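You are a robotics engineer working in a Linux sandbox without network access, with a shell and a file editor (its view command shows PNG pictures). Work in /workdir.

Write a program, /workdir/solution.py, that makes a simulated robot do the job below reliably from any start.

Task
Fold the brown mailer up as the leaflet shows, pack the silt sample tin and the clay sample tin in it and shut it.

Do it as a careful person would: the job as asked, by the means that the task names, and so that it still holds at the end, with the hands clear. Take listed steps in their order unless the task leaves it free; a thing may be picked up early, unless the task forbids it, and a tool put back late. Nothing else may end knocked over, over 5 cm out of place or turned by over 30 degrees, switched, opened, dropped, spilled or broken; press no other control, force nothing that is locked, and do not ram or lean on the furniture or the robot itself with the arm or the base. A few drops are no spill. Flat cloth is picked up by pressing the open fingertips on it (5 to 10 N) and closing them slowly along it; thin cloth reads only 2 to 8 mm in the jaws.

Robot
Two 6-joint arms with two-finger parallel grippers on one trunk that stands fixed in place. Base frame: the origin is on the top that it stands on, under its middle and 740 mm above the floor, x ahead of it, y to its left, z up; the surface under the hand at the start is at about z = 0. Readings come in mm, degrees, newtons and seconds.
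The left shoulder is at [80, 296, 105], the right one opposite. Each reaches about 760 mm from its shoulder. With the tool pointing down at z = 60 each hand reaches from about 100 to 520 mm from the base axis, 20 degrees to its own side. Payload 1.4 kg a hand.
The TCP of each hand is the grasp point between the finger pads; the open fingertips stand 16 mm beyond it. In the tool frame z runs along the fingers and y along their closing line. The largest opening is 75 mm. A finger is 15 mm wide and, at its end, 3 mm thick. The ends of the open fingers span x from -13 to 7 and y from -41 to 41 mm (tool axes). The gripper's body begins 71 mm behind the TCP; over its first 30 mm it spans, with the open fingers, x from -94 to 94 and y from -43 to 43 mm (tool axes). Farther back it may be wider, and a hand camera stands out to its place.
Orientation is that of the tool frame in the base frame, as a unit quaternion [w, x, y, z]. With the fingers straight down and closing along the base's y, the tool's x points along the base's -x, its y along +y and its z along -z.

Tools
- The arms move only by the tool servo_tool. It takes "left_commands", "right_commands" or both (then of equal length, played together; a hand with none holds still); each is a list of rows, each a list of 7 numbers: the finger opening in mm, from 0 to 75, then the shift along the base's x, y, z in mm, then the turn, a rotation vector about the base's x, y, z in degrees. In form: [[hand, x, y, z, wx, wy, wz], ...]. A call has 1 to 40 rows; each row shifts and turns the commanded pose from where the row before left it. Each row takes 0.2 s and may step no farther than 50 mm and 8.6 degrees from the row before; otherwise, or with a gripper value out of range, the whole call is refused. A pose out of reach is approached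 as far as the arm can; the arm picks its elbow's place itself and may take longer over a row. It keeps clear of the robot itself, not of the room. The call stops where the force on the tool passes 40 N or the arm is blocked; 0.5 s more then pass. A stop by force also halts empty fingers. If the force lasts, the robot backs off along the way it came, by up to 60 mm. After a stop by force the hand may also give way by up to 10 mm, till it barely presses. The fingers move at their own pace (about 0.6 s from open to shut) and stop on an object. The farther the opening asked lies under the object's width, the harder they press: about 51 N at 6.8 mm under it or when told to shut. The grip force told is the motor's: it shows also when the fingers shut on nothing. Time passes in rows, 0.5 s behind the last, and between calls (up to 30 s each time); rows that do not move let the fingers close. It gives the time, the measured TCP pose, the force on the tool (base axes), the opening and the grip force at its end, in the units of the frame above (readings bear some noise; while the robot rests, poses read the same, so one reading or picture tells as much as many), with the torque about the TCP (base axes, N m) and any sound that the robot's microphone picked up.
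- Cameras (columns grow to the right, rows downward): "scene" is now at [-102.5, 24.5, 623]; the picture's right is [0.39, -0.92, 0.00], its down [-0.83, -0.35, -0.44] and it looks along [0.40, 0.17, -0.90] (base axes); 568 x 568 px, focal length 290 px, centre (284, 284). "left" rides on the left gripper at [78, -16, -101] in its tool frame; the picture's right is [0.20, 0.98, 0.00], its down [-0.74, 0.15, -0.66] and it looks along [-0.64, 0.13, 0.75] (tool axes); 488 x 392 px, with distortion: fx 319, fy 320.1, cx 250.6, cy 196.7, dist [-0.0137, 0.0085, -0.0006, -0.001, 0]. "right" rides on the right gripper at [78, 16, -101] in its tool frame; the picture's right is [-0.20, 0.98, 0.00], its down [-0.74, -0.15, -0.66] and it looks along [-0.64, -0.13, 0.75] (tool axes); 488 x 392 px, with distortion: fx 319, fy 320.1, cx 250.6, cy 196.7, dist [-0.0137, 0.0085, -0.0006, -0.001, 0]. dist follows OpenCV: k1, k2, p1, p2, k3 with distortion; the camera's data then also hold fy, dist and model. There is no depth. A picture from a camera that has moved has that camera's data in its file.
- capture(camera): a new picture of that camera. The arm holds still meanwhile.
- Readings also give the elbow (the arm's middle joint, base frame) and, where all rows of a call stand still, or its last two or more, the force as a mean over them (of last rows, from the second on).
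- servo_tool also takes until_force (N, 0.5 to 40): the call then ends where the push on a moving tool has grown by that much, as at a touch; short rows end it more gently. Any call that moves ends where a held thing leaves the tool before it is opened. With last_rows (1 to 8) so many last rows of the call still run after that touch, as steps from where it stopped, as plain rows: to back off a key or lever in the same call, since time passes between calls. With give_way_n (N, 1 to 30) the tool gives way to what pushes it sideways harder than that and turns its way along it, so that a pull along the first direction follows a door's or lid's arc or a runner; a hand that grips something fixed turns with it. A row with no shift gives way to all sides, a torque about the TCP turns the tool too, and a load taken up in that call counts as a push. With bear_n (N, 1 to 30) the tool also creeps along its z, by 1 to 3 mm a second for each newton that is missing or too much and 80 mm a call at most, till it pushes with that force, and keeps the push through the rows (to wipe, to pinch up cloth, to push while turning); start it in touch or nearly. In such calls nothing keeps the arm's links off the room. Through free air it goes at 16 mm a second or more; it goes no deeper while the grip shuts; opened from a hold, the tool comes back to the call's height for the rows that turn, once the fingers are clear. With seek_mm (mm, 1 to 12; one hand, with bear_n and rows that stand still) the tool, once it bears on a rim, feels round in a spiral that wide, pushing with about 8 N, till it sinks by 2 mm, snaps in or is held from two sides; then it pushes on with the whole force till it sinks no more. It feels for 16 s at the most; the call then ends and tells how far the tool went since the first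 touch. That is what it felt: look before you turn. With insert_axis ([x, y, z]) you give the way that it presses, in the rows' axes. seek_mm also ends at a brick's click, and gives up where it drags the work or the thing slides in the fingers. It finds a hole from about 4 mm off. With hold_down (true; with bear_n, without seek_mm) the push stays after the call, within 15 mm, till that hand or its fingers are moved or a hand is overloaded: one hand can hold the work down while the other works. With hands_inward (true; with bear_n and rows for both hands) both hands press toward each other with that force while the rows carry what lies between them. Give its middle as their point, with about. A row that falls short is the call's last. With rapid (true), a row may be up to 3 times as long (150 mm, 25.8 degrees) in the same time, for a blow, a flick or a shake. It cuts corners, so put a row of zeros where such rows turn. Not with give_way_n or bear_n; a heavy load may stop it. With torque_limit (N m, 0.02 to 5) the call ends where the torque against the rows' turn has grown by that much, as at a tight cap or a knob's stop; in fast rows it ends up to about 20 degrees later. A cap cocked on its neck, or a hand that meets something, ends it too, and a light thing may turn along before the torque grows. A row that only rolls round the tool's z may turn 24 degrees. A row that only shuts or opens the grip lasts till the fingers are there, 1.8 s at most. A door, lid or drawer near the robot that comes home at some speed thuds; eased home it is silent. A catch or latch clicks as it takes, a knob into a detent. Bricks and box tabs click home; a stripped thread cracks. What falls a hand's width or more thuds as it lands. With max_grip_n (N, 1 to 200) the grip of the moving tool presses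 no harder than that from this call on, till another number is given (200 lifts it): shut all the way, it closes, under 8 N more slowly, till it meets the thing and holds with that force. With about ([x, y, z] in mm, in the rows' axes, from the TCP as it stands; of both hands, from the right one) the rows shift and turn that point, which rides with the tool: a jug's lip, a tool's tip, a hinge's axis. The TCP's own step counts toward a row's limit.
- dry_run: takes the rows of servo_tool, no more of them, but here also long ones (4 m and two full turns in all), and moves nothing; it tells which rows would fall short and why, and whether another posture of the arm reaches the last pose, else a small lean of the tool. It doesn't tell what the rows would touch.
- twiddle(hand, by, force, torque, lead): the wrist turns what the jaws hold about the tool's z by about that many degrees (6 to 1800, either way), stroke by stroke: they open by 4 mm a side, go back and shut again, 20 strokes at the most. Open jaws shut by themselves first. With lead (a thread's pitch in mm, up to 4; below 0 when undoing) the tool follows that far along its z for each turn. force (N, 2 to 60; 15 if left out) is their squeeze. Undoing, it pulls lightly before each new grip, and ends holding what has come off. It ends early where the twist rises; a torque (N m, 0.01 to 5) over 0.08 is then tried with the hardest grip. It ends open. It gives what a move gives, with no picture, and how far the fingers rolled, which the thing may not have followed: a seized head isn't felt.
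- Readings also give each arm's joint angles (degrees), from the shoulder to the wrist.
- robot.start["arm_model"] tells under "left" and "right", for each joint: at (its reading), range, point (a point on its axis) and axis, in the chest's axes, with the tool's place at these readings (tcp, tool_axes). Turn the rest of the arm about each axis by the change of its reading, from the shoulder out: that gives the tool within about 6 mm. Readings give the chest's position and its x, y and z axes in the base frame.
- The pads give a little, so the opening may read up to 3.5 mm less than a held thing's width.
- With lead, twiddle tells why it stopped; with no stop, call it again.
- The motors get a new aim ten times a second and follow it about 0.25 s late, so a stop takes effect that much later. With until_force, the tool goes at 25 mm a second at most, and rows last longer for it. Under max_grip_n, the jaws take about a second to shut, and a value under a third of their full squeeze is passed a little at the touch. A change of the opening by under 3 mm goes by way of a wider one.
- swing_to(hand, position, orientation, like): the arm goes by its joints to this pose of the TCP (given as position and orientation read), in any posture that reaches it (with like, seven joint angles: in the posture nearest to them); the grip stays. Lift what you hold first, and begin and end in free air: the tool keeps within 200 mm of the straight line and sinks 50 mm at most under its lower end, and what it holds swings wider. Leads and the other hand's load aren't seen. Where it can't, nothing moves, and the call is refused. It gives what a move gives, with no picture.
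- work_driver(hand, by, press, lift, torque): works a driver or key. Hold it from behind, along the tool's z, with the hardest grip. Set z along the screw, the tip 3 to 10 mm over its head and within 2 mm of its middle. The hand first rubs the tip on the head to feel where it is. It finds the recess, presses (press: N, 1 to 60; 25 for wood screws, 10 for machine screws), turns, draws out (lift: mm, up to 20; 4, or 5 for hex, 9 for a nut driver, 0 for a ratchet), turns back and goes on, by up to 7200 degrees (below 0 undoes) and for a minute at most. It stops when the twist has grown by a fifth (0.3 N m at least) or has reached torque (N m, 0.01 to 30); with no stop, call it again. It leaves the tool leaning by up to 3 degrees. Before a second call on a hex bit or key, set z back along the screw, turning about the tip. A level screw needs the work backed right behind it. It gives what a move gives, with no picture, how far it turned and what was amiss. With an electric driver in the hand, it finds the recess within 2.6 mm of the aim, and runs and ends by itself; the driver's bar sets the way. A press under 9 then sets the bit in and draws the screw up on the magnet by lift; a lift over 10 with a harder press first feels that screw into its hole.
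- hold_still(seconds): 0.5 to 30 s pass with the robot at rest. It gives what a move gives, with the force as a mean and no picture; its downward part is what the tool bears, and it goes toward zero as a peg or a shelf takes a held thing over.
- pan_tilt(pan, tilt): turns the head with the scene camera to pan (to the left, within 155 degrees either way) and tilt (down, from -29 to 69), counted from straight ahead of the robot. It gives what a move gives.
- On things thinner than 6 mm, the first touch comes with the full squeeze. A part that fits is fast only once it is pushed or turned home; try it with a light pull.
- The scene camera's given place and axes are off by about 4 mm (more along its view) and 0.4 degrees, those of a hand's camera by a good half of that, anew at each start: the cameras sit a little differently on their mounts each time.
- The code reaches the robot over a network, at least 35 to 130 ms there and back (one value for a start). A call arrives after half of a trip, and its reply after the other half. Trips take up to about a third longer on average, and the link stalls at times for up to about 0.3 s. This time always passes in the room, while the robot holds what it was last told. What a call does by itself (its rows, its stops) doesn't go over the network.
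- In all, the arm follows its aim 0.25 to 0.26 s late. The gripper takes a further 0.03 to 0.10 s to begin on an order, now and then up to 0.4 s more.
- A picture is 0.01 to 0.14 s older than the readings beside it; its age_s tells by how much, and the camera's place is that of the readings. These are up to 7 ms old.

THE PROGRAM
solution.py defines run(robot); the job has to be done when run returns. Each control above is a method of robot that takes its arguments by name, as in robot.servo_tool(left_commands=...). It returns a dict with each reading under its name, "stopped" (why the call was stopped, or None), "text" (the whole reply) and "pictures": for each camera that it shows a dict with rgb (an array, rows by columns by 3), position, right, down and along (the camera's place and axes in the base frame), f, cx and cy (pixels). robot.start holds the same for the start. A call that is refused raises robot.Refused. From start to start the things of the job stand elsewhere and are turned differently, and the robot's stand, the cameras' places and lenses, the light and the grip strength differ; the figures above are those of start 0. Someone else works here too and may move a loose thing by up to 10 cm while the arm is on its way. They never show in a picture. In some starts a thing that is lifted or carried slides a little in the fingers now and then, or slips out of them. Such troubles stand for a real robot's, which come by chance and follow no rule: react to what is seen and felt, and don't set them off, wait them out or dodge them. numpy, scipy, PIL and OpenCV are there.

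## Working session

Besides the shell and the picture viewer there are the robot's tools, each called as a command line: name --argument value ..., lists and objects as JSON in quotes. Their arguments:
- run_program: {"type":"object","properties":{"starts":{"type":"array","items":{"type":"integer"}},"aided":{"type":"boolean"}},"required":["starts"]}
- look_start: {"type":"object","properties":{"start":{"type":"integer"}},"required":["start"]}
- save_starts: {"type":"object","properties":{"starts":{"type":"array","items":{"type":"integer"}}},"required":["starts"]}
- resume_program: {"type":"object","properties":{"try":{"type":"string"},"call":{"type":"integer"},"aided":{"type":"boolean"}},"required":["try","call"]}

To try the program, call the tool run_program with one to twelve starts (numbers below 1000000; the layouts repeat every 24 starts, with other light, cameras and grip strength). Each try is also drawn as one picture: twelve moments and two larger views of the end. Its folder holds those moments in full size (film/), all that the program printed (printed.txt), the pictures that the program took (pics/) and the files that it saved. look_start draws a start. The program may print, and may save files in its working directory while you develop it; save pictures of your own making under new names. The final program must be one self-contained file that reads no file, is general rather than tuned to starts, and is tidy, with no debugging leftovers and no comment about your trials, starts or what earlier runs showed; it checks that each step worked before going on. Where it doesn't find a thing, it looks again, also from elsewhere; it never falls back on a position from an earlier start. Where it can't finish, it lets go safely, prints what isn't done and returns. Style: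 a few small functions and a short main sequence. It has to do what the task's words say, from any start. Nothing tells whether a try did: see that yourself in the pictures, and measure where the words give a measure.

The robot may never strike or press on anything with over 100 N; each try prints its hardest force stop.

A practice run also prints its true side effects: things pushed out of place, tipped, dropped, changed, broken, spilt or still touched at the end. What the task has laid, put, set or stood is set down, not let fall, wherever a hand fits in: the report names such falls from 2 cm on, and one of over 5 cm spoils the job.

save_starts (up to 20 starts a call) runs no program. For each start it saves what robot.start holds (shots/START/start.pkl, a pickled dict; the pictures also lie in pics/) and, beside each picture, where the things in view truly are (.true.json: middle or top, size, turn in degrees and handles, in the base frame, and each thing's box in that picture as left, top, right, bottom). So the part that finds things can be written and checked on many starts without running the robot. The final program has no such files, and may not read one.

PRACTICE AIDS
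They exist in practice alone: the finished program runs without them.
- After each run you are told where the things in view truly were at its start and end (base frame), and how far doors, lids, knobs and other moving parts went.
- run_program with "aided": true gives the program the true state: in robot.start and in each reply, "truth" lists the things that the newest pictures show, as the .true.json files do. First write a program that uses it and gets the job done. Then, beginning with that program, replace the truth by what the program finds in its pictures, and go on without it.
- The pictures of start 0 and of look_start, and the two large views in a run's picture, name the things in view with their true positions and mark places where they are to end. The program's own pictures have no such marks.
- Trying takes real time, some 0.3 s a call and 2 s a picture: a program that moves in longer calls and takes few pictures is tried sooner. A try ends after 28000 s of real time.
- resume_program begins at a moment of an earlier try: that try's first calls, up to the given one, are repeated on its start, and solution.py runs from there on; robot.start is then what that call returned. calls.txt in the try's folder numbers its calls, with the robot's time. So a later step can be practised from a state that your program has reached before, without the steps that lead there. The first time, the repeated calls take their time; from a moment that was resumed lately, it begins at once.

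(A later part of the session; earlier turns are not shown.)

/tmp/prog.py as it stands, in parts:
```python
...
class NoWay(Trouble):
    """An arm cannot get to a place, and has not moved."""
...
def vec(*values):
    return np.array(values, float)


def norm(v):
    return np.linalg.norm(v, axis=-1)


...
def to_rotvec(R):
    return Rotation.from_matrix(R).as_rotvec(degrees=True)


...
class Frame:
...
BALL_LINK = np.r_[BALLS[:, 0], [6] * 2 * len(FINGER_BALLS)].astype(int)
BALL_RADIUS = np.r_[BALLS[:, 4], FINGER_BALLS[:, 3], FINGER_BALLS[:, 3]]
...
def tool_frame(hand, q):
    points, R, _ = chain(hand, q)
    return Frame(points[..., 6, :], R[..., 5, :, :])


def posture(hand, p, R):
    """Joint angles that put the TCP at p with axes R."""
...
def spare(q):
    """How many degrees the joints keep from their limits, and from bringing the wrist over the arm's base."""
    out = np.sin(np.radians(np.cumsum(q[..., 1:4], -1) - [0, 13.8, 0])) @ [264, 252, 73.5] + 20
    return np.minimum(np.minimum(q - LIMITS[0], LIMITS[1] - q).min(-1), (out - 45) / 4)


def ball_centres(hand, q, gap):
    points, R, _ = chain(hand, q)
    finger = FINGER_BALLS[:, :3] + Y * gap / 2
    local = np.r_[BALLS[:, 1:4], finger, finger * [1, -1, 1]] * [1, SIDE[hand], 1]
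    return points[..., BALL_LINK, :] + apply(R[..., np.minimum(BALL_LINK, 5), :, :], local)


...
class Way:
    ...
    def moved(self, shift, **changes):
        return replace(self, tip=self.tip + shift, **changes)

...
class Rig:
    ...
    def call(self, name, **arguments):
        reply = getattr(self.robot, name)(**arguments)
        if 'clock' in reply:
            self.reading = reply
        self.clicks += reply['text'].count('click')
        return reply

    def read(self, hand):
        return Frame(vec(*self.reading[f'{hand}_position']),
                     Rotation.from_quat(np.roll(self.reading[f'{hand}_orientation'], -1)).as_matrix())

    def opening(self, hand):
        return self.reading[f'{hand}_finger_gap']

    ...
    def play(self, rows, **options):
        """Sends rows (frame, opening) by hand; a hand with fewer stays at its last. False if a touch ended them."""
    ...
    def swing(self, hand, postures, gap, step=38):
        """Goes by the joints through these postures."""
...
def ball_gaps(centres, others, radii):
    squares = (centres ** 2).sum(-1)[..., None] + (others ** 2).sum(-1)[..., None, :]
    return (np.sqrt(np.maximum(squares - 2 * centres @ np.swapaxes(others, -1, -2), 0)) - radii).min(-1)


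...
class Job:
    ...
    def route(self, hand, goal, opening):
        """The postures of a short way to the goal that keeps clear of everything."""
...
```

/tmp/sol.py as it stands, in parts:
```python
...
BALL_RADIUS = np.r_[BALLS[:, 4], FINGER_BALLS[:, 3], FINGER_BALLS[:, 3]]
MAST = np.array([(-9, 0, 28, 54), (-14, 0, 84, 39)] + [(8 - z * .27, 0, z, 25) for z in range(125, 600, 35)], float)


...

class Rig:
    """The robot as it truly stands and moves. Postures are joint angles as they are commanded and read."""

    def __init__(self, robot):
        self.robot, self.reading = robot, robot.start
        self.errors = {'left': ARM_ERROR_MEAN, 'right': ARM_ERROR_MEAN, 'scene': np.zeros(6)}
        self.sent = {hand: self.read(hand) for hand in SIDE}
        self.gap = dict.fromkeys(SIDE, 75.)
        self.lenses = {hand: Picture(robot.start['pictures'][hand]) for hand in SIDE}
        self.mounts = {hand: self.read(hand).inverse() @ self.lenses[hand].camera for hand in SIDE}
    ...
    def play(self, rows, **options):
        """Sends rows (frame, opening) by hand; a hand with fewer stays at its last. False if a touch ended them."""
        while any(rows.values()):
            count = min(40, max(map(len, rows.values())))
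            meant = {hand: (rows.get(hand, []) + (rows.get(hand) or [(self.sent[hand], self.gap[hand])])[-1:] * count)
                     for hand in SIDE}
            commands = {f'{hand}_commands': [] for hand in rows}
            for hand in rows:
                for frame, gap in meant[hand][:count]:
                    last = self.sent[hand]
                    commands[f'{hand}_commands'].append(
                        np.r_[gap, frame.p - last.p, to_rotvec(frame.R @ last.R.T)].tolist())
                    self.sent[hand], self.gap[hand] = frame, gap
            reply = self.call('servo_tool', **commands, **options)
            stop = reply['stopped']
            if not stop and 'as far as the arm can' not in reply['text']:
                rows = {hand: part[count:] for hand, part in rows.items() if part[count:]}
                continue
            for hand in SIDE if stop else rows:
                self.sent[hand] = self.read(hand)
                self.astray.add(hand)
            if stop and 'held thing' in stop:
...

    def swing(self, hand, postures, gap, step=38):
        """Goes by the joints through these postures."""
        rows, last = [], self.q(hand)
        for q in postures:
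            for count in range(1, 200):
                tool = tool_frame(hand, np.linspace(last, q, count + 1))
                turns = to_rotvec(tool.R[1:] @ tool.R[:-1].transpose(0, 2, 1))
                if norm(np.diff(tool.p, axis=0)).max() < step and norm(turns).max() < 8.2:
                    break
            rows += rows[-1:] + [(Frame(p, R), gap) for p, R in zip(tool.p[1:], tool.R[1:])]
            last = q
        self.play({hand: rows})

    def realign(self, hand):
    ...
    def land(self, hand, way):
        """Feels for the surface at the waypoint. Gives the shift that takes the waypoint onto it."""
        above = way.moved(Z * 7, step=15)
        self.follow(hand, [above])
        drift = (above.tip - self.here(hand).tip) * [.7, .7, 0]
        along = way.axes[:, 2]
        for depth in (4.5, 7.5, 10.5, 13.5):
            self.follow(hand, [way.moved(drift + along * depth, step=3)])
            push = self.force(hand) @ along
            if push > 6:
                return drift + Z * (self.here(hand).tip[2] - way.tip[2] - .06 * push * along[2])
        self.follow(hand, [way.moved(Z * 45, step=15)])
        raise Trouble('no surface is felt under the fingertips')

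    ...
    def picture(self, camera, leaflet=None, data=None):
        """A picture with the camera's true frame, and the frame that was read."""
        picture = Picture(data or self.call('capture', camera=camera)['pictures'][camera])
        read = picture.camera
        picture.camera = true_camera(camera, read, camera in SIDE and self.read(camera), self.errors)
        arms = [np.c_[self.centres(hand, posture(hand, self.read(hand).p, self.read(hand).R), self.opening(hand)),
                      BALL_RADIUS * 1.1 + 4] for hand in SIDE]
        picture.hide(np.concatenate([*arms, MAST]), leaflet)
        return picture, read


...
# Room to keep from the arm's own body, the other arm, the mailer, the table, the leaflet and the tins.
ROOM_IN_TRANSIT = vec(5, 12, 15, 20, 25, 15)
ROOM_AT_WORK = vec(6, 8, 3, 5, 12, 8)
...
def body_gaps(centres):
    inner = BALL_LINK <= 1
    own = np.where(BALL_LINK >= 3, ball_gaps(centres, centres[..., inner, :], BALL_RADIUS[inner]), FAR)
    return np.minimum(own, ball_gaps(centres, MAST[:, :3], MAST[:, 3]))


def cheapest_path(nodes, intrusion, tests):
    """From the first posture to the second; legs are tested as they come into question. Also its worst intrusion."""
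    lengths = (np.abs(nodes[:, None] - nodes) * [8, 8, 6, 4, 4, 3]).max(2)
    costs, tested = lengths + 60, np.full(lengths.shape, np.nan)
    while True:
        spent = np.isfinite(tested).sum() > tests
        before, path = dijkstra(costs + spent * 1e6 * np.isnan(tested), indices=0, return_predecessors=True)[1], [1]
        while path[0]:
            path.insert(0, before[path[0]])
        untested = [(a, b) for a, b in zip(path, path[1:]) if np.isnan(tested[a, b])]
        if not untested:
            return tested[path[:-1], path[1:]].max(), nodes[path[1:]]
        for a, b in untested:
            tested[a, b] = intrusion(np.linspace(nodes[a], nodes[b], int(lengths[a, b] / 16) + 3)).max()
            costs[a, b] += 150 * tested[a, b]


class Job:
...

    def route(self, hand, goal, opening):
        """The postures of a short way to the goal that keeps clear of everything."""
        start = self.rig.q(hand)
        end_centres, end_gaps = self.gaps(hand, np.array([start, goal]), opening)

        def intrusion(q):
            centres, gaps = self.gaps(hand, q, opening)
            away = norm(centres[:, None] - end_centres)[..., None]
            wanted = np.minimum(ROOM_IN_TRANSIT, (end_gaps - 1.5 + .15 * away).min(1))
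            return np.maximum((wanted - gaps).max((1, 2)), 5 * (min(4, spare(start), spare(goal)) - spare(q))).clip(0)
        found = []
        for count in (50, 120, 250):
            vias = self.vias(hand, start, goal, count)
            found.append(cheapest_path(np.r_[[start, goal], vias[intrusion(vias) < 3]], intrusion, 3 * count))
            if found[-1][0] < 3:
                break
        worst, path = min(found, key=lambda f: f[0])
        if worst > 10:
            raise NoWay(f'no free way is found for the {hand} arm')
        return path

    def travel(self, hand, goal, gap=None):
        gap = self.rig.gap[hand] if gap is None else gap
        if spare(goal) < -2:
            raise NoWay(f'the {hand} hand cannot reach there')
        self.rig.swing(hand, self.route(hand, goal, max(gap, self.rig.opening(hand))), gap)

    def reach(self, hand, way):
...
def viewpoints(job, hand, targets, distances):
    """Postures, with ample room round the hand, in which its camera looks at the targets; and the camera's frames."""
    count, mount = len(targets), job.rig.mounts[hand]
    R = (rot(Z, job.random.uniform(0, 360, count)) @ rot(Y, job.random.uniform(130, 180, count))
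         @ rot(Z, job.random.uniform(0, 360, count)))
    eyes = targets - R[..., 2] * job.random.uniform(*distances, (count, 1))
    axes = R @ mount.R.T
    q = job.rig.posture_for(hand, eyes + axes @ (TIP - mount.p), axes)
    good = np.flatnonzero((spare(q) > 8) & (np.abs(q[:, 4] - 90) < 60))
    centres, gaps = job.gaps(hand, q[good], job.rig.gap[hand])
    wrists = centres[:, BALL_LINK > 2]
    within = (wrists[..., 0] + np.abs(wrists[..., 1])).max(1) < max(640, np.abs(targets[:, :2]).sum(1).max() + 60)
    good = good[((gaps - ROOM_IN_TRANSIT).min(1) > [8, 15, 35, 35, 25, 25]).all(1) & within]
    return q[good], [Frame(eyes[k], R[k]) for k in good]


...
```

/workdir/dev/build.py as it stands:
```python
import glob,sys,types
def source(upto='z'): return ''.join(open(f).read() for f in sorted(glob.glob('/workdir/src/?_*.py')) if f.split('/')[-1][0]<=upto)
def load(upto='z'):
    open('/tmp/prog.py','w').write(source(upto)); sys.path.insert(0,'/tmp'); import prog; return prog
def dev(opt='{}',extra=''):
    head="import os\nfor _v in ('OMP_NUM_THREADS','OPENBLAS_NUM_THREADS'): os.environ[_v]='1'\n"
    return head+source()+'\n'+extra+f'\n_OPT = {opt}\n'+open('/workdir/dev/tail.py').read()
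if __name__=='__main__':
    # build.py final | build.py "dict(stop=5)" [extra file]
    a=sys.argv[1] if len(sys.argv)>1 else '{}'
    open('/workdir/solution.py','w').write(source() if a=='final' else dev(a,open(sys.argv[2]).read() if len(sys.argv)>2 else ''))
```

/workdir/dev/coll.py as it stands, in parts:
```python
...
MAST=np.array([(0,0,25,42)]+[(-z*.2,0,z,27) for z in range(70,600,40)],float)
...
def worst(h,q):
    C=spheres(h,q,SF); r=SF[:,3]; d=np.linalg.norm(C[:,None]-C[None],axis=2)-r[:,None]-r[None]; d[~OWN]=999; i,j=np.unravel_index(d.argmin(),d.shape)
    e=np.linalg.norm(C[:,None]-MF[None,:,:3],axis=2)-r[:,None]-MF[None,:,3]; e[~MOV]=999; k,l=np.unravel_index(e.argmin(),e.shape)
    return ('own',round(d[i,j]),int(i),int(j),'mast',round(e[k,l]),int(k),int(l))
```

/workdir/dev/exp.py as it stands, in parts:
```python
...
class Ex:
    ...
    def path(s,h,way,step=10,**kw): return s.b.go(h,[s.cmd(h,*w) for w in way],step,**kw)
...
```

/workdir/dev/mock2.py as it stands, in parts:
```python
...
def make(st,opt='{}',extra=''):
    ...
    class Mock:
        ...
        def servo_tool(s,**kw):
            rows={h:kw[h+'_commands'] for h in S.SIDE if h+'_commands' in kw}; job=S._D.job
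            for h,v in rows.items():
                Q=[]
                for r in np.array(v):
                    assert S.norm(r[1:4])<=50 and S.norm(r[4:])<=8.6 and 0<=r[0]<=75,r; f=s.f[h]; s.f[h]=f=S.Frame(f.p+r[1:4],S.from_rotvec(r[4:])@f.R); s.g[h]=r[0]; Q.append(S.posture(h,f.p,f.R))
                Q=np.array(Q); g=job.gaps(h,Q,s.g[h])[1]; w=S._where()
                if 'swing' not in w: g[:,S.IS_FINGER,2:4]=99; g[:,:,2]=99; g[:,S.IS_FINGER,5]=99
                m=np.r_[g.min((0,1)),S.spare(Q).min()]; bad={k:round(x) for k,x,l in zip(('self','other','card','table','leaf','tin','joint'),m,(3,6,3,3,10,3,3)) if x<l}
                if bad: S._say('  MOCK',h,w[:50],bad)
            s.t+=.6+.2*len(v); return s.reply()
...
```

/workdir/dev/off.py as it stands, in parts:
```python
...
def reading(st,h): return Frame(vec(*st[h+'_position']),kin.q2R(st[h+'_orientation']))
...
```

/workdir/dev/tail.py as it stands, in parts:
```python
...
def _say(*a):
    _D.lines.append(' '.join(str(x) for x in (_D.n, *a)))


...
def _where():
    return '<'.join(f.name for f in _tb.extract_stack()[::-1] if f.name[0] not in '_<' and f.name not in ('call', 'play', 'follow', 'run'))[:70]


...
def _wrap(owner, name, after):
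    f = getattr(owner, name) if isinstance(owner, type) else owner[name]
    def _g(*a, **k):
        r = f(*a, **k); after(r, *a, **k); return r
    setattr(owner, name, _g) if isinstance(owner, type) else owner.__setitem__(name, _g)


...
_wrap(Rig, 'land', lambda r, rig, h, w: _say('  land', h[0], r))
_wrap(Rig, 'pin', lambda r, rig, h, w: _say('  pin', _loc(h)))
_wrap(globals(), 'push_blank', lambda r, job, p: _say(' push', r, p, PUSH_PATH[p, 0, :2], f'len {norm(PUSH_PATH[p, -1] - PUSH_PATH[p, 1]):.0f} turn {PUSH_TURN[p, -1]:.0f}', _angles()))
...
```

```bash
cd /workdir/dev; cat > /tmp/a.py <<'E'
import sys; sys.path.insert(0,'/workdir/dev')
from off import *
import coll
for st,n,h in ((18,17,'left'),(0,35,'right'),(1,35,'right')):
    L=pickle.load(open(f'/workdir/runs/074_start{st}/log.pkl','rb'))
    e=L[n]
    for f in (Frame(*L[n-1]['sent'][h]),reading(e['state'],h),Frame(*e['sent'][h])):
        q=posture(h,f.p,f.R); c=ball_centres(h,q,75); d=norm(c[:,None]-c)-BALL_RADIUS-BALL_RADIUS[:,None]
        o={}
        for a in range(7):
            for b in range(a+2,7):
                m=d[BALL_LINK==a][:,BALL_LINK==b]
                if m.size and m.min()<45 and (a,b) not in ((4,6),): o[a,b]=round(m.min())
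        print(st,h,q,o,'mast',(ball_gaps(c,MAST[:,:3],MAST[:,3])-BALL_RADIUS).min().round(),coll.worst(h,q))
print(np.c_[coll.LK,coll.SF].round().astype(int).tolist(),coll.MF.round().astype(int).tolist())
E
python3 /tmp/a.py; ls /workdir/runs/*/dry.pkl; grep -n "dry_run" exp.py | head -5
```

```text
18 left [30.4 29.  80.2 79.5 44.4 86.7] {(2, 4): 20, (3, 6): 25} mast 205.0 ('own', 151, 15, 9, 'mast', 218, 5, 2)
18 left [120.8 -44.2 155.9  51.4 139.2 -69.8] {(0, 4): 40, (0, 6): 41, (2, 4): 34, (3, 6): 25} mast 82.0 ('own', 31, 23, 1, 'mast', 84, 22, 2)
18 left [123.9 -46.3 158.6  50.2 143.  -75. ] {(0, 4): 30, (0, 6): 36, (2, 4): 34, (3, 6): 24} mast 86.0 ('own', 20, 23, 1, 'mast', 91, 22, 2)
0 right [57.8 40.  67.6 67.5 44.9 88.3] {(2, 4): 26, (3, 6): 25} mast 168.0 ('own', 152, 15, 9, 'mast', 192, 9, 6)
0 right [ 94.3  -7.2 124.8  33.8 112.5 -41.1] {(2, 4): 37, (3, 6): 25} mast 20.0 ('own', 130, 30, 5, 'mast', 20, 23, 3)
0 right [109.  -26.5 148.2  19.7 139.7 -93.6] {(2, 4): 42, (3, 6): 25} mast 21.0 ('own', 88, 15, 5, 'mast', 15, 22, 3)
1 right [ 54.4 -26.2 161.3  -1.1  35.9  80.2] {(2, 4): 44, (3, 6): 24} mast 21.0 ('own', 39, 15, 5, 'mast', 21, 29, 2)
1 right [ 63.5 -18.8 147.5  10.8  49.8  87.7] {(2, 4): 42, (3, 6): 25} mast 10.0 ('own', 91, 15, 5, 'mast', 24, 29, 2)
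1 right [ 85.2  -0.4 113.6  40.9  84.1 105.9] {(2, 4): 34, (3, 6): 25} mast 16.0 ('own', 153, 15, 9, 'mast', 36, 24, 3)
[[0, -5, 0, 21, 39], [0, -7, -65, 27, 51], [0, 8, 74, -15, 27], [0, 1, 1, 54, 42], [1, -8, 0, -6, 59], [2, -3, 3, 43, 49], [2, 1, -5, 97, 37], [2, 0, 0, 150, 36], [2, 0, 0, 200, 36], [2, 0, 0, 264, 50], [3, -50, 0, 10, 42], [3, -60, 0, 60, 33], [3, -60, 0, 110, 33], [3, -53, -2, 154, 35], [3, -60, 0, 205, 33], [4, 1, 1, 3, 50], [4, -21, 4, 38, 38], [4, -64, 4, 69, 40], [4, -40, 2, 71, 29], [5, -1, -1, -11, 31], [5, -5, -4, 18, 28], [6, -51, 2, -119, 10], [6, -99, 24, -68, 3], [6, -88, -26, -72, 12], [6, -15, 33, -77, 12], [6, -12, -37, -78, 6], [6, -49, 1, -42, -1], [6, -11, -21, -49, 9], [6, -6, 5, -10, 0], [6, 1, -1, 15, 6], [6, 84, -17, -108, 14], [6, 39, -9, -105, 4], [6, 19, -12, -120, 3]] [[-9, -3, 28, 56], [-14, 0, 70, 27], [-14, 2, 84, 41], [-25, 2, 137, 29], [-40, -4, 189, 28], [-53, -6, 226, 20], [-60, -5, 265, 21], [-69, 1, 307, 20], [-76, 1, 351, 21], [-82, 2, 390, 23], [-86, 0, 430, 27], [-94, 0, 470, 27], [-102, 0, 510, 27], [-110, 0, 550, 27], [-118, 0, 590, 27]]
/workdir/runs/011_start1/dry.pkl
```

```bash
cd /workdir/dev; cat > /tmp/a.py <<'E'
import sys; sys.path.insert(0,'/workdir/dev')
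from off import *
L=pickle.load(open(f'/workdir/runs/074_start0/log.pkl','rb'))
from PIL import Image
fs=sorted(glob.glob('/workdir/runs/074_start0/pics/*.png')); print([f.split('/')[-1] for f in fs])
D=pickle.load(open('/workdir/runs/011_start1/dry.pkl','rb'))
for d in D[:4]: print(d[2][:600]); print('--')
E
python3 /tmp/a.py; ls /workdir/runs/074_start0/ /workdir/runs/074_start0/film
```

```text
['000_left.png', '000_right.png', '000_scene.png', '007_scene.png', '008_scene.png', '009_scene.png', '011_left.png', '014_left.png', '016_left.png', '019_left.png', '021_left.png', '024_left.png', '026_left.png', '029_scene.png', '030_scene.png', '031_scene.png', '033_right.png', '036_right.png', '038_right.png', '040_right.png', '043_scene.png']
left hand would fall short: row 17, 18, 19, 20, 21, 22, 23, 24, 25, 26 (row 17: the arm would meet the other arm; short by 3.0 mm and 1.0 degrees; no clear posture reaches the last pose from here; it does with the tool turned by [-12.0, 6.0, -7.0] degrees about the base axes)
--
right hand would fall short: row 21, 22, 23, 24 (row 21: the arm would meet the robot's body; short by 6.0 mm and 5.0 degrees; no clear posture reaches the last pose from here; it does with the tool turned by [14.0, 2.0, 5.0] degrees about the base axes)
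--
every row is in reach
--
every row is in reach
--
/workdir/runs/074_start0/:
calls.txt
film
film.png
log.pkl
pics
printed.txt
solution.py
states.pkl
trace.txt

/workdir/runs/074_start0/film:
00_0s.png
01_5s.png
02_7s.png
03_7s.png
04_15s.png
05_32s.png
06_37s.png
07_38s.png
08_38s.png
09_45s.png
10_55s.png
11_55s.png
```

View /workdir/runs/074_start18/film.png

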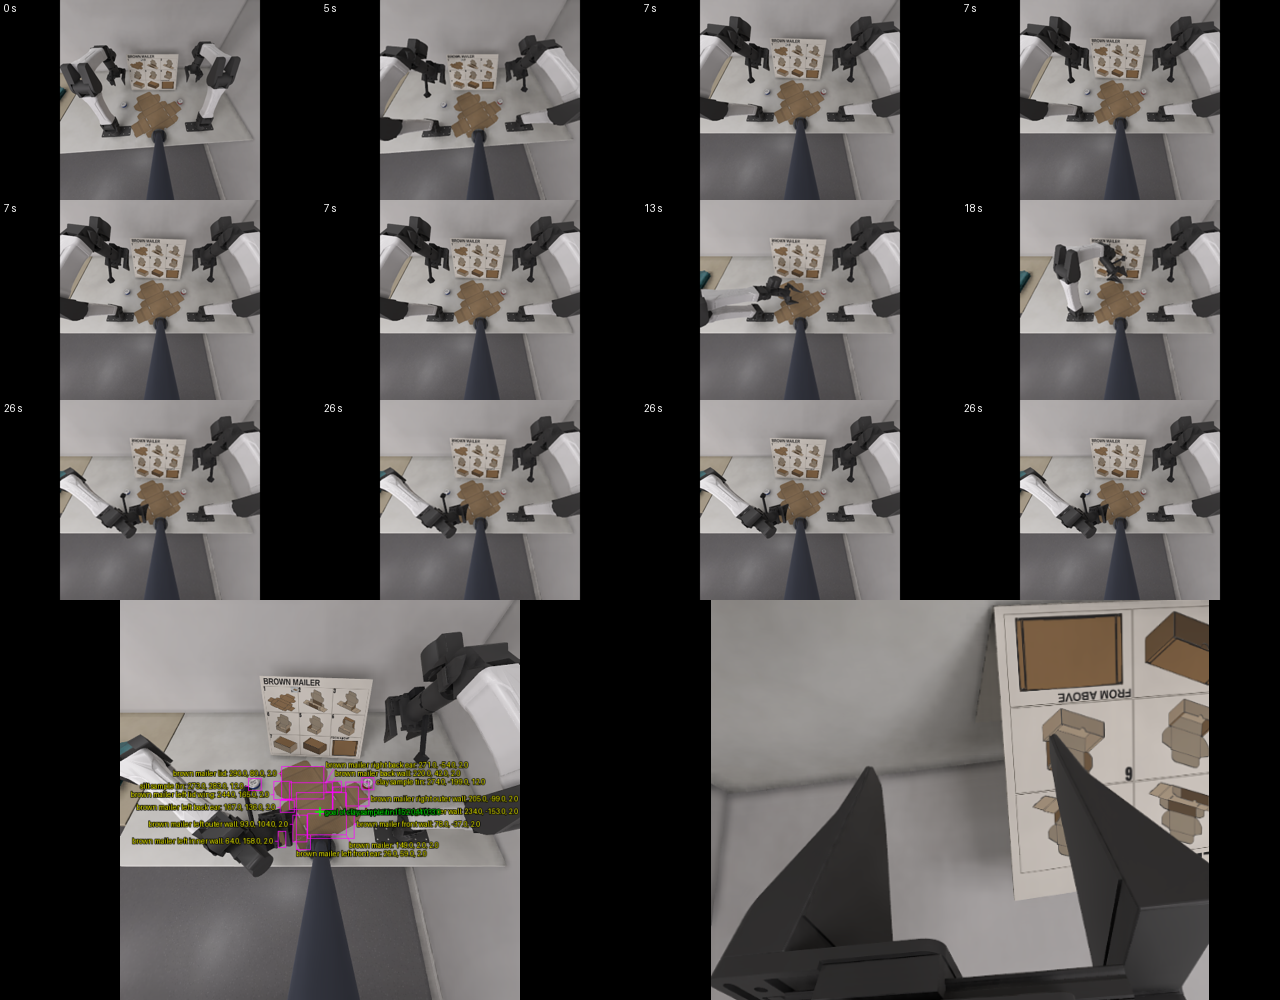

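```bash
cd /workdir; cat > /tmp/ed.py <<'E'
def ed(f,*pairs):
    import glob
    p=glob.glob(f'/workdir/src/{f}_*.py')[0] if len(f)==1 else f
    s=open(p).read()
    for a,b in zip(pairs[::2],pairs[1::2]):
        assert s.count(a)==1,(s.count(a),a)
        s=s.replace(a,b)
    open(p,'w').write(s)
E
cp /tmp/ed.py dev/ed.py; cd dev; python3 - <<'E'
from ed import ed
ed('a',"""MAST = np.array([(-9, 0, 28, 54), (-14, 0, 84, 39)] + [(8 - z * .27, 0, z, 25) for z in range(125, 600, 35)], float)
""","""STAND = np.array([(-9, 0, 28, 56), (-14, 0, 84, 41)] + [(8 - z * .27, 0, z, 27) for z in range(125, 600, 35)]
                 + [(58, y, 0, 44) for y in (-370, -230, 230, 370)], float)
""")
ed('d',"np.concatenate([*arms, MAST])","np.concatenate([*arms, STAND])",
'''class Rig:
''','''def steps_from(last, rows):
    """Rows (frame, opening) as the shifts and turns that the robot takes."""
    frames = [last] + [frame for frame, _ in rows]
    return [np.r_[gap, b.p - a.p, to_rotvec(b.R @ a.R.T)].tolist() for a, (b, gap) in zip(frames, rows)]


def joint_rows(hand, postures, gap):
    """Rows that lead by the joints from the first of these postures through the others."""
    rows = []
    for start, end in zip(postures, postures[1:]):
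        for count in range(1, 200):
            tool = tool_frame(hand, np.linspace(start, end, count + 1))
            turns = to_rotvec(tool.R[1:] @ tool.R[:-1].transpose(0, 2, 1))
            if norm(np.diff(tool.p, axis=0)).max() < 38 and norm(turns).max() < 8.2:
                break
        rows += rows[-1:] + [(Frame(p, R), gap) for p, R in zip(tool.p[1:], tool.R[1:])]
    return rows


class Rig:
''',
'''            commands = {f'{hand}_commands': [] for hand in rows}
            for hand in rows:
                for frame, gap in meant[hand][:count]:
                    last = self.sent[hand]
                    commands[f'{hand}_commands'].append(
                        np.r_[gap, frame.p - last.p, to_rotvec(frame.R @ last.R.T)].tolist())
                    self.sent[hand], self.gap[hand] = frame, gap
''','''            commands = {f'{hand}_commands': steps_from(self.sent[hand], meant[hand][:count]) for hand in rows}
            for hand in rows:
                self.sent[hand], self.gap[hand] = meant[hand][count - 1]
''',
'''    def swing(self, hand, postures, gap, step=38):
        """Goes by the joints through these postures."""
        rows, last = [], self.q(hand)
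        for q in postures:
            for count in range(1, 200):
                tool = tool_frame(hand, np.linspace(last, q, count + 1))
                turns = to_rotvec(tool.R[1:] @ tool.R[:-1].transpose(0, 2, 1))
                if norm(np.diff(tool.p, axis=0)).max() < step and norm(turns).max() < 8.2:
                    break
            rows += rows[-1:] + [(Frame(p, R), gap) for p, R in zip(tool.p[1:], tool.R[1:])]
            last = q
        self.play({hand: rows})
''','''    def first_blocked(self, hand, rows):
        """The posture of the first row that the robot says it would not get to; None if it gets to all."""
        rows = rows[::-(len(rows) // 40 + 1)][::-1]
        text = self.call('dry_run', **{f'{hand}_commands': steps_from(self.sent[hand], rows)})['text']
        for row in re.findall(r'\\(row (\\d+)', text):
            frame, _ = rows[int(row) - 1]
            return posture(hand, frame.p, frame.R)
''',
'''        above = way.moved(Z * 7, step=15)
''','''        way = replace(way, push=(0, 0, 0))
        above = way.moved(Z * 7, step=15)
''')
ed('e',"vec(5, 12, 15, 20, 25, 15)","vec(24, 18, 15, 20, 25, 15)",
"ball_gaps(centres, MAST[:, :3], MAST[:, 3])","ball_gaps(centres, STAND[:, :3], STAND[:, 3])",
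"return tested[path[:-1], path[1:]].max(), nodes[path[1:]]","return tested[path[:-1], path[1:]].max(), nodes[path]",
'''    def route(self, hand, goal, opening):
        """The postures of a short way to the goal that keeps clear of everything."""''','''    def route(self, hand, goal, opening, blocked):
        """The postures of a short way to the goal that keeps clear of everything, and of the blocked postures."""''',
'''            return np.maximum((wanted - gaps).max((1, 2)), 5 * (min(4, spare(start), spare(goal)) - spare(q))).clip(0)
''','''            return np.max([(wanted - gaps).max((1, 2)), 5 * (min(4, spare(start), spare(goal)) - spare(q)),
                           *(16 - np.abs(q - other).max(1) for other in blocked)], 0).clip(0)
''',
'''        if worst > 10:
            raise NoWay(f'no free way is found for the {hand} arm')
        return path
''','''        return path if worst < 12 else None
''',
'''        if spare(goal) < -2:
            raise NoWay(f'the {hand} hand cannot reach there')
        self.rig.swing(hand, self.route(hand, goal, max(gap, self.rig.opening(hand))), gap)
''','''        blocked = []
        while spare(goal) > -2 and len(blocked) < 4:
            path = self.route(hand, goal, max(gap, self.rig.opening(hand)), blocked)
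            if path is None:
                break
            rows = joint_rows(hand, path, gap)
            blocked.append(self.rig.first_blocked(hand, rows))
            if blocked[-1] is None:
                return self.rig.play({hand: rows})
        raise NoWay(f'no free way is found for the {hand} arm')
''')
ed('f',"> [8, 15, 35, 35, 25, 25]","> [16, 15, 35, 35, 25, 25]")
ed('/workdir/dev/tail.py',"_wrap(Rig, 'pin',","""_wrap(Rig, 'first_blocked', lambda r, rig, h, rows: r is None or _say('  blocked', h, r, 'goal', posture(h, rows[-1][0].p, rows[-1][0].R), _where()[:50]))
_wrap(Job, 'route', lambda r, job, h, goal, *a: r is not None or _say('  no route', h, job.rig.q(h), 'goal', goal, _where()[:50]))
_wrap(Rig, 'pin',""")
ed('/workdir/dev/mock2.py',"if 'swing' not in w:","if 'travel' not in w:")
E
sed -i 's/MAST/STAND/' off.py
(python3 mock2.py "{}" 0 1 3 9 > /tmp/o1.txt 2>&1 &) ; python3 mock2.py "{}" 13 14 15 18; sleep 15; cat /tmp/o1.txt; grep -E "MOCK|no route" /tmp/trace{0,1,3,9,13,14,15,18}.txt
```

```text
# 13 ALL OK 924.8000000000002 
   pics 92 cpu 36 pushes 7
# 14 ALL OK 826.2000000000004 
   pics 82 cpu 26 pushes 2
# 15 ALL OK 821.2 
   pics 82 cpu 26 pushes 2
# 18 ALL OK 823.4 
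   pics 80 cpu 25 pushes 1
/tmp/trace3.txt:98   no route left [ 78.9  20.5  82.2  75.   75.6 103.2] goal [134.4 -18.5 141.   76.7 145.7 -58.7] travel<learn
/tmp/trace3.txt:98 MOCK view skipped
/tmp/trace15.txt:4   MOCK right servo_tool<travel<park<survey {'leaf': 5}
/tmp/trace15.txt:108   MOCK right servo_tool<stroke<lift_lid {'leaf': 9}
```

```bash
sleep 20; cat /tmp/o1.txt; cd /workdir/dev; python3 build.py "{}"
```

```text
# 0 ALL OK 841.1999999999999 
   pics 84 cpu 26 pushes 3
# 1 ALL OK 911.0000000000002 
   pics 92 cpu 40 pushes 7
# 3 ALL OK 914.8000000000004 
   pics 93 cpu 40 pushes 8
# 9 ALL OK 914.8000000000002 
   pics 92 cpu 31 pushes 7
```

run_program --starts '[18,0,1,14]' --aided true

```text
start 18: the program ran to its end; ended at 294 s after 210 calls; force stops 0; side effects: mailer is still touched; picture: runs/075_start18/film.png
truly, at the start (base frame, mm): brown mailer middle [149.0, 2.0, 2.0], turned -61.0 degrees; silt sample tin middle [273.0, 283.0, 12.0], turned -64.0 degrees; brown mailer inside top [152.0, 4.0, 3.0], turned -61.0 degrees; clay sample tin middle [274.0, -199.0, 12.0], turned -17.0 degrees; brown mailer tuck flap middle [357.0, 117.0, 2.0], turned to -0.0 degrees (shut 90.0, open 0.0); brown mailer left lid wing middle [244.0, 165.0, 2.0], turned to 0.0 degrees (shut 90.0, open 0.0); brown mailer right inner wall middle [234.0, -153.0, 2.0], turned to 0.0 degrees (shut 90.0, open 0.0); brown mailer lid middle [290.0, 80.0, 2.0], turned to -0.0 degrees (shut 90.0, open 0.0); brown mailer right wall top middle [220.0, -126.0, 2.0], turned to 0.0 degrees (shut 90.0, open 0.0); mailer leaflet middle [522.0, 22.0, 133.0], turned -93.0 degrees; brown mailer right back ear middle [271.0, -54.0, 2.0], turned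 to 0.0 degrees (shut 90.0, open 0.0); brown mailer right outer wall middle [205.0, -99.0, 2.0], turned to -0.0 degrees (shut 90.0, open 0.0); brown mailer left back ear middle [167.0, 136.0, 2.0], turned to 0.0 degrees (shut 90.0, open 0.0); brown mailer right lid wing middle [338.0, -5.0, 2.0], turned to 0.0 degrees (shut 90.0, open 0.0); brown mailer back wall middle [220.0, 42.0, 2.0], turned to -0.0 degrees (shut 90.0, open 0.0); brown mailer right front ear middle [131.0, -131.0, 2.0], turned to -0.0 degrees (shut 90.0, open 0.0)
truly, at the end (base frame, mm): brown mailer middle [172.0, 5.0, 2.0], turned -77.0 degrees; silt sample tin middle [211.0, 407.0, 12.0], turned -63.0 degrees; brown mailer inside top [176.0, 6.0, 3.0], turned -77.0 degrees; brown mailer back wall middle [245.0, 22.0, 19.0], turned to 40.6 degrees (shut 90.0, open 0.0); brown mailer left back ear middle [219.0, 127.0, 19.0], turned to 0.2 degrees (shut 90.0, open 0.0); brown mailer front wall middle [93.0, -14.0, 2.0], turned to 0.1 degrees (shut 90.0, open 0.0); brown mailer left outer wall middle [146.0, 118.0, 2.0], turned to 0.1 degrees (shut 90.0, open 0.0); brown mailer lid middle [304.0, 36.0, 72.0], turned to 0.6 degrees (shut 90.0, open 0.0); brown mailer left lid wing middle [282.0, 130.0, 72.0], turned to 0.4 degrees (shut 90.0, open 0.0); brown mailer left front ear middle [69.0, 92.0, 2.0], turned to -0.0 degrees (shut 90.0, open 0.0); brown mailer left wall top middle [139.0, 148.0, 2.0], turned to -0.0 degrees (shut 90.0, open 0.0); brown mailer left inner wall middle [132.0, 177.0, 2.0], turned to -0.0 degrees (shut 90.0, open 0.0); brown mailer right front ear middle [119.0, -119.0, 2.0], turned to -0.0 degrees (shut 90.0, open 0.0); brown mailer right back ear middle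 [269.0, -84.0, 19.0], turned to 0.1 degrees (shut 90.0, open 0.0); brown mailer right lid wing middle [319.0, -57.0, 80.0], turned to 31.7 degrees (shut 90.0, open 0.0); brown mailer right outer wall middle [199.0, -108.0, 2.0], turned to 0.1 degrees (shut 90.0, open 0.0)
truly, parts that move: brown mailer tuck flap turns from 90 (shut) to 0 (open) degrees: -0 at the start, -0 to 0.2 on the way, 0.2 at the end; brown mailer left lid wing turns from 90 (shut) to 0 (open) degrees: 0 at the start, 0 to 0.4 on the way, 0.4 at the end; brown mailer right inner wall turns from 90 (shut) to 0 (open) degrees: 0 at the start, 0 to 0 on the way, 0 at the end; brown mailer lid turns from 90 (shut) to 0 (open) degrees: -0 at the start, -0 to 12.3 on the way, 0.6 at the end; brown mailer right wall top turns from 90 (shut) to 0 (open) degrees: 0 at the start, 0 to 0 on the way, -0 at the end; brown mailer right back ear turns from 90 (shut) to 0 (open) degrees: 0 at the start, 0 to 0.1 on the way, 0.1 at the end; brown mailer right outer wall turns from 90 (shut) to 0 (open) degrees: -0 at the start, -0 to 0.1 on the way, 0.1 at the end; brown mailer left back ear turns from 90 (shut) to 0 (open) degrees: 0 at the start, 0 to 0.2 on the way, 0.2 at the end
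FAILED 6 Trouble('the mailer is not seen to stay in one place') ['raise_front:1594', 'prise:1544', 'approach:943'] back=41 rwi=32 @172,5,-77

start 0: the program ran to its end; ended at 340 s after 222 calls; force stops 0; side effects: mailer front is still touched; mailer back is still touched; picture: runs/075_start0/film.png
truly, at the start (base frame, mm): brown mailer middle [136.0, 154.0, 2.0], turned -89.0 degrees; silt sample tin middle [117.0, 486.0, 12.0], turned 150.0 degrees; brown mailer inside top [140.0, 154.0, 3.0], turned -89.0 degrees; clay sample tin middle [338.0, -176.0, 12.0], turned 123.0 degrees; brown mailer tuck flap middle [374.0, 158.0, 2.0], turned to -0.0 degrees (shut 90.0, open 0.0); brown mailer left lid wing middle [297.0, 253.0, 2.0], turned to 0.0 degrees (shut 90.0, open 0.0); brown mailer lid middle [298.0, 156.0, 2.0], turned to -0.0 degrees (shut 90.0, open 0.0); mailer leaflet middle [517.0, 105.0, 133.0], turned -80.0 degrees; brown mailer left back ear middle [215.0, 263.0, 2.0], turned to 0.0 degrees (shut 90.0, open 0.0); brown mailer back wall middle [218.0, 155.0, 2.0], turned to -0.0 degrees (shut 90.0, open 0.0); brown mailer right lid wing middle [300.0, 59.0, 2.0], turned to 0.0 degrees (shut 90.0, open 0.0); brown mailer right back ear middle [218.0, 46.0, 2.0], turned to 0.0 degrees (shut 90.0, open 0.0); brown mailer left outer wall middle [134.0, 270.0, 2.0], turned to -0.0 degrees (shut 90.0, open 0.0); brown mailer left wall top middle [134.0, 300.0, 2.0], turned to 0.0 degrees (shut 90.0, open 0.0); brown mailer left inner wall middle [133.0, 331.0, 2.0], turned to 0.0 degrees (shut 90.0, open 0.0); brown mailer right outer wall middle [138.0, 38.0, 2.0], turned to -0.0 degrees (shut 90.0, open 0.0)
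truly, at the end (base frame, mm): brown mailer middle [167.0, -11.0, 10.0], turned -86.0 degrees; silt sample tin middle [117.0, 486.0, 12.0], turned 150.0 degrees; brown mailer inside top [171.0, -11.0, 10.0], turned -86.0 degrees; brown mailer front wall middle [87.0, -17.0, 21.0], turned to -1.1 degrees (shut 90.0, open 0.0); brown mailer back wall middle [248.0, -6.0, 1.0], turned to 8.7 degrees (shut 90.0, open 0.0); brown mailer left back ear middle [239.0, 103.0, 2.0], turned to 0.7 degrees (shut 90.0, open 0.0); brown mailer left outer wall middle [159.0, 104.0, 11.0], turned to 2.6 degrees (shut 90.0, open 0.0); brown mailer left front ear middle [80.0, 91.0, 21.0], turned to 0.0 degrees (shut 90.0, open 0.0); brown mailer left lid wing middle [321.0, 97.0, 2.0], turned to 0.2 degrees (shut 90.0, open 0.0); brown mailer lid middle [327.0, 0.0, 2.0], turned to 0.3 degrees (shut 90.0, open 0.0); brown mailer left wall top middle [157.0, 135.0, 12.0], turned to -0.1 degrees (shut 90.0, open 0.0); brown mailer right front ear middle [95.0, -125.0, 21.0], turned to 0.0 degrees (shut 90.0, open 0.0); brown mailer left inner wall middle [155.0, 165.0, 13.0], turned to 0.0 degrees (shut 90.0, open 0.0); brown mailer right back ear middle [254.0, -114.0, 2.0], turned to 0.1 degrees (shut 90.0, open 0.0); brown mailer right outer wall middle [175.0, -127.0, 10.0], turned to 1.9 degrees (shut 90.0, open 0.0); brown mailer right lid wing middle [335.0, -94.0, 12.0], turned to 31.7 degrees (shut 90.0, open 0.0)
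truly, parts that move: brown mailer tuck flap turns from 90 (shut) to 0 (open) degrees: -0 at the start, -0 to 0.2 on the way, 0.1 at the end; brown mailer left lid wing turns from 90 (shut) to 0 (open) degrees: 0 at the start, -0.1 to 0.2 on the way, 0.2 at the end; brown mailer lid turns from 90 (shut) to 0 (open) degrees: -0 at the start, -0 to 12.6 on the way, 0.3 at the end; brown mailer left back ear turns from 90 (shut) to 0 (open) degrees: 0 at the start, 0 to 0.7 on the way, 0.7 at the end; brown mailer back wall turns from 90 (shut) to 0 (open) degrees: -0 at the start, -0 to 86.6 on the way, 8.7 at the end; brown mailer right lid wing turns from 90 (shut) to 0 (open) degrees: 0 at the start, 0 to 57.1 on the way, 31.7 at the end; brown mailer right back ear turns from 90 (shut) to 0 (open) degrees: 0 at the start, 0 to 0.1 on the way, 0.1 at the end; brown mailer left outer wall turns from 90 (shut) to 0 (open) degrees: -0 at the start, -0 to 5.3 on the way, 2.6 at the end
FAILED 6 Trouble('an arm fell short') ['raise_front:1594', 'prise:1545', '_g:1820', 'land:728', 'follow:706', 'play:691'] back=9 lwa=3 rwi=32 rwa=2 @167,-11,-86 tilt9

start 1: the program ran to its end; ended at 289 s after 183 calls; force stops 0; side effects: none; picture: runs/075_start1/film.png
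truly, at the start (base frame, mm): brown mailer middle [149.0, 128.0, 2.0], turned 117.0 degrees; silt sample tin middle [187.0, -176.0, 12.0], turned -10.0 degrees; brown mailer inside top [146.0, 126.0, 3.0], turned 117.0 degrees; clay sample tin middle [101.0, 555.0, 12.0], turned 125.0 degrees; brown mailer front wall middle [221.0, 165.0, 2.0], turned to 0.0 degrees (shut 90.0, open 0.0); brown mailer right front ear middle [170.0, 261.0, 2.0], turned to -0.0 degrees (shut 90.0, open 0.0); brown mailer left front ear middle [270.0, 68.0, 2.0], turned to -0.0 degrees (shut 90.0, open 0.0); brown mailer right outer wall middle [96.0, 231.0, 2.0], turned to -0.0 degrees (shut 90.0, open 0.0); brown mailer left inner wall middle [231.0, -30.0, 2.0], turned to 0.0 degrees (shut 90.0, open 0.0); brown mailer right wall top middle [82.0, 258.0, 2.0], turned to 0.0 degrees (shut 90.0, open 0.0); brown mailer right inner wall middle [68.0, 285.0, 2.0], turned to 0.0 degrees (shut 90.0, open 0.0); brown mailer left outer wall middle [203.0, 25.0, 2.0], turned to -0.0 degrees (shut 90.0, open 0.0); brown mailer left wall top middle [217.0, -3.0, 2.0], turned to 0.0 degrees (shut 90.0, open 0.0); brown mailer back wall middle [77.0, 90.0, 2.0], turned to -0.0 degrees (shut 90.0, open 0.0); brown mailer right back ear middle [28.0, 187.0, 2.0], turned to 0.0 degrees (shut 90.0, open 0.0); brown mailer left back ear middle [128.0, -5.0, 2.0], turned to 0.0 degrees (shut 90.0, open 0.0)
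truly, at the end (base frame, mm): brown mailer middle [208.0, 41.0, 2.0], turned -153.0 degrees; silt sample tin middle [219.0, -398.0, 12.0], turned -40.0 degrees; brown mailer inside top [210.0, 37.0, 3.0], turned -153.0 degrees; clay sample tin middle [101.0, 555.0, 12.0], turned 125.0 degrees; brown mailer right inner wall middle [50.0, -40.0, 2.0], turned to 0.0 degrees (shut 90.0, open 0.0); brown mailer right wall top middle [77.0, -26.0, 2.0], turned to -0.0 degrees (shut 90.0, open 0.0); brown mailer right back ear middle [148.0, -80.0, 2.0], turned to 0.2 degrees (shut 90.0, open 0.0); brown mailer right outer wall middle [104.0, -12.0, 2.0], turned to -0.0 degrees (shut 90.0, open 0.0); brown mailer right lid wing middle [195.0, -148.0, 2.0], turned to 0.0 degrees (shut 90.0, open 0.0); brown mailer right front ear middle [75.0, 63.0, 2.0], turned to 0.1 degrees (shut 90.0, open 0.0); brown mailer back wall middle [245.0, -32.0, 2.0], turned to 0.1 degrees (shut 90.0, open 0.0); brown mailer lid middle [281.0, -103.0, 2.0], turned to 0.0 degrees (shut 90.0, open 0.0); brown mailer front wall middle [171.0, 113.0, 2.0], turned to -0.2 degrees (shut 90.0, open 0.0); brown mailer tuck flap middle [316.0, -171.0, 2.0], turned to 0.0 degrees (shut 90.0, open 0.0); brown mailer left back ear middle [341.0, 19.0, 2.0], turned to 0.2 degrees (shut 90.0, open 0.0); brown mailer left lid wing middle [368.0, -60.0, 2.0], turned to 0.1 degrees (shut 90.0, open 0.0)
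truly, parts that move: brown mailer front wall turns from 90 (shut) to 0 (open) degrees: 0 at the start, -0.2 to 0.1 on the way, -0.2 at the end; brown mailer right front ear turns from 90 (shut) to 0 (open) degrees: -0 at the start, -0 to 0.1 on the way, 0.1 at the end; brown mailer left front ear turns from 90 (shut) to 0 (open) degrees: -0 at the start, -0 to 0.3 on the way, 0.2 at the end; brown mailer right outer wall turns from 90 (shut) to 0 (open) degrees: -0 at the start, -0.1 to -0 on the way, -0 at the end; brown mailer left inner wall turns from 90 (shut) to 0 (open) degrees: 0 at the start, 0 to 0.1 on the way, 0.1 at the end; brown mailer right wall top turns from 90 (shut) to 0 (open) degrees: 0 at the start, -1.3 to 0 on the way, -0 at the end; brown mailer right inner wall turns from 90 (shut) to 0 (open) degrees: 0 at the start, -1.6 to 0 on the way, 0 at the end; brown mailer left outer wall turns from 90 (shut) to 0 (open) degrees: -0 at the start, -0.1 to -0 on the way, -0.1 at the end
FAILED 3 Trouble('no way is found to slide the blank into place') ['lay_blank:1322', 'plan_push:1283']  @208,41,-153

start 14: the program ran to its end; ended at 295 s after 208 calls; force stops 0; side effects: mailer is still touched; picture: runs/075_start14/film.png
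truly, at the start (base frame, mm): brown mailer middle [173.0, 141.0, 2.0], turned -114.0 degrees; silt sample tin middle [103.0, 499.0, 12.0], turned -31.0 degrees; brown mailer inside top [176.0, 140.0, 3.0], turned -114.0 degrees; clay sample tin middle [294.0, -195.0, 12.0], turned 76.0 degrees; mailer leaflet middle [521.0, 225.0, 133.0], turned -80.0 degrees; brown mailer left lid wing middle [360.0, 164.0, 2.0], turned to 0.0 degrees (shut 90.0, open 0.0); brown mailer left back ear middle [290.0, 208.0, 2.0], turned to 0.0 degrees (shut 90.0, open 0.0); brown mailer left inner wall middle [245.0, 303.0, 2.0], turned to 0.0 degrees (shut 90.0, open 0.0); brown mailer left wall top middle [232.0, 276.0, 2.0], turned to 0.0 degrees (shut 90.0, open 0.0); brown mailer left outer wall middle [220.0, 247.0, 2.0], turned to -0.0 degrees (shut 90.0, open 0.0); brown mailer lid middle [320.0, 76.0, 2.0], turned to -0.0 degrees (shut 90.0, open 0.0); brown mailer back wall middle [247.0, 108.0, 2.0], turned to -0.0 degrees (shut 90.0, open 0.0); brown mailer tuck flap middle [390.0, 45.0, 2.0], turned to -0.0 degrees (shut 90.0, open 0.0); brown mailer left front ear middle [143.0, 273.0, 2.0], turned to -0.0 degrees (shut 90.0, open 0.0); brown mailer right lid wing middle [282.0, -13.0, 2.0], turned to 0.0 degrees (shut 90.0, open 0.0); brown mailer front wall middle [98.0, 174.0, 2.0], turned to 0.0 degrees (shut 90.0, open 0.0)
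truly, at the end (base frame, mm): brown mailer middle [175.0, 18.0, 2.0], turned -105.0 degrees; silt sample tin middle [103.0, 499.0, 12.0], turned -31.0 degrees; brown mailer inside top [179.0, 17.0, 3.0], turned -105.0 degrees; clay sample tin middle [222.0, -400.0, 12.0], turned 76.0 degrees; brown mailer back wall middle [247.0, -1.0, 20.0], turned to 41.6 degrees (shut 90.0, open 0.0); brown mailer front wall middle [96.0, 39.0, 2.0], turned to 0.1 degrees (shut 90.0, open 0.0); brown mailer left back ear middle [273.0, 105.0, 19.0], turned to 0.2 degrees (shut 90.0, open 0.0); brown mailer left outer wall middle [204.0, 130.0, 2.0], turned to 0.1 degrees (shut 90.0, open 0.0); brown mailer left front ear middle [125.0, 144.0, 2.0], turned to -0.0 degrees (shut 90.0, open 0.0); brown mailer lid middle [304.0, -16.0, 73.0], turned to 0.5 degrees (shut 90.0, open 0.0); brown mailer left lid wing middle [330.0, 78.0, 74.0], turned to 0.5 degrees (shut 90.0, open 0.0); brown mailer left wall top middle [212.0, 160.0, 2.0], turned to -0.1 degrees (shut 90.0, open 0.0); brown mailer left inner wall middle [220.0, 190.0, 2.0], turned to 0.1 degrees (shut 90.0, open 0.0); brown mailer right front ear middle [70.0, -66.0, 2.0], turned to 0.0 degrees (shut 90.0, open 0.0); brown mailer right back ear middle [218.0, -105.0, 19.0], turned to 0.1 degrees (shut 90.0, open 0.0); brown mailer right lid wing middle [275.0, -105.0, 81.0], turned to 30.3 degrees (shut 90.0, open 0.0)
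truly, parts that move: brown mailer left lid wing turns from 90 (shut) to 0 (open) degrees: 0 at the start, 0 to 0.5 on the way, 0.5 at the end; brown mailer left back ear turns from 90 (shut) to 0 (open) degrees: 0 at the start, 0 to 0.2 on the way, 0.2 at the end; brown mailer left inner wall turns from 90 (shut) to 0 (open) degrees: 0 at the start, 0 to 0.1 on the way, 0.1 at the end; brown mailer left wall top turns from 90 (shut) to 0 (open) degrees: 0 at the start, -0.1 to 0 on the way, -0.1 at the end; brown mailer left outer wall turns from 90 (shut) to 0 (open) degrees: -0 at the start, -0 to 0.1 on the way, 0.1 at the end; brown mailer lid turns from 90 (shut) to 0 (open) degrees: -0 at the start, -0 to 12.5 on the way, 0.5 at the end; brown mailer back wall turns from 90 (shut) to 0 (open) degrees: -0 at the start, -0.1 to 84.8 on the way, 41.6 at the end; brown mailer tuck flap turns from 90 (shut) to 0 (open) degrees: -0 at the start, -0 to 0.4 on the way, 0.4 at the end
FAILED 6 Trouble('an arm fell short') ['raise_front:1594', 'prise:1545', '_g:1820', 'land:728', 'follow:706', 'play:691'] back=42 rwi=30 @175,18,-105
```

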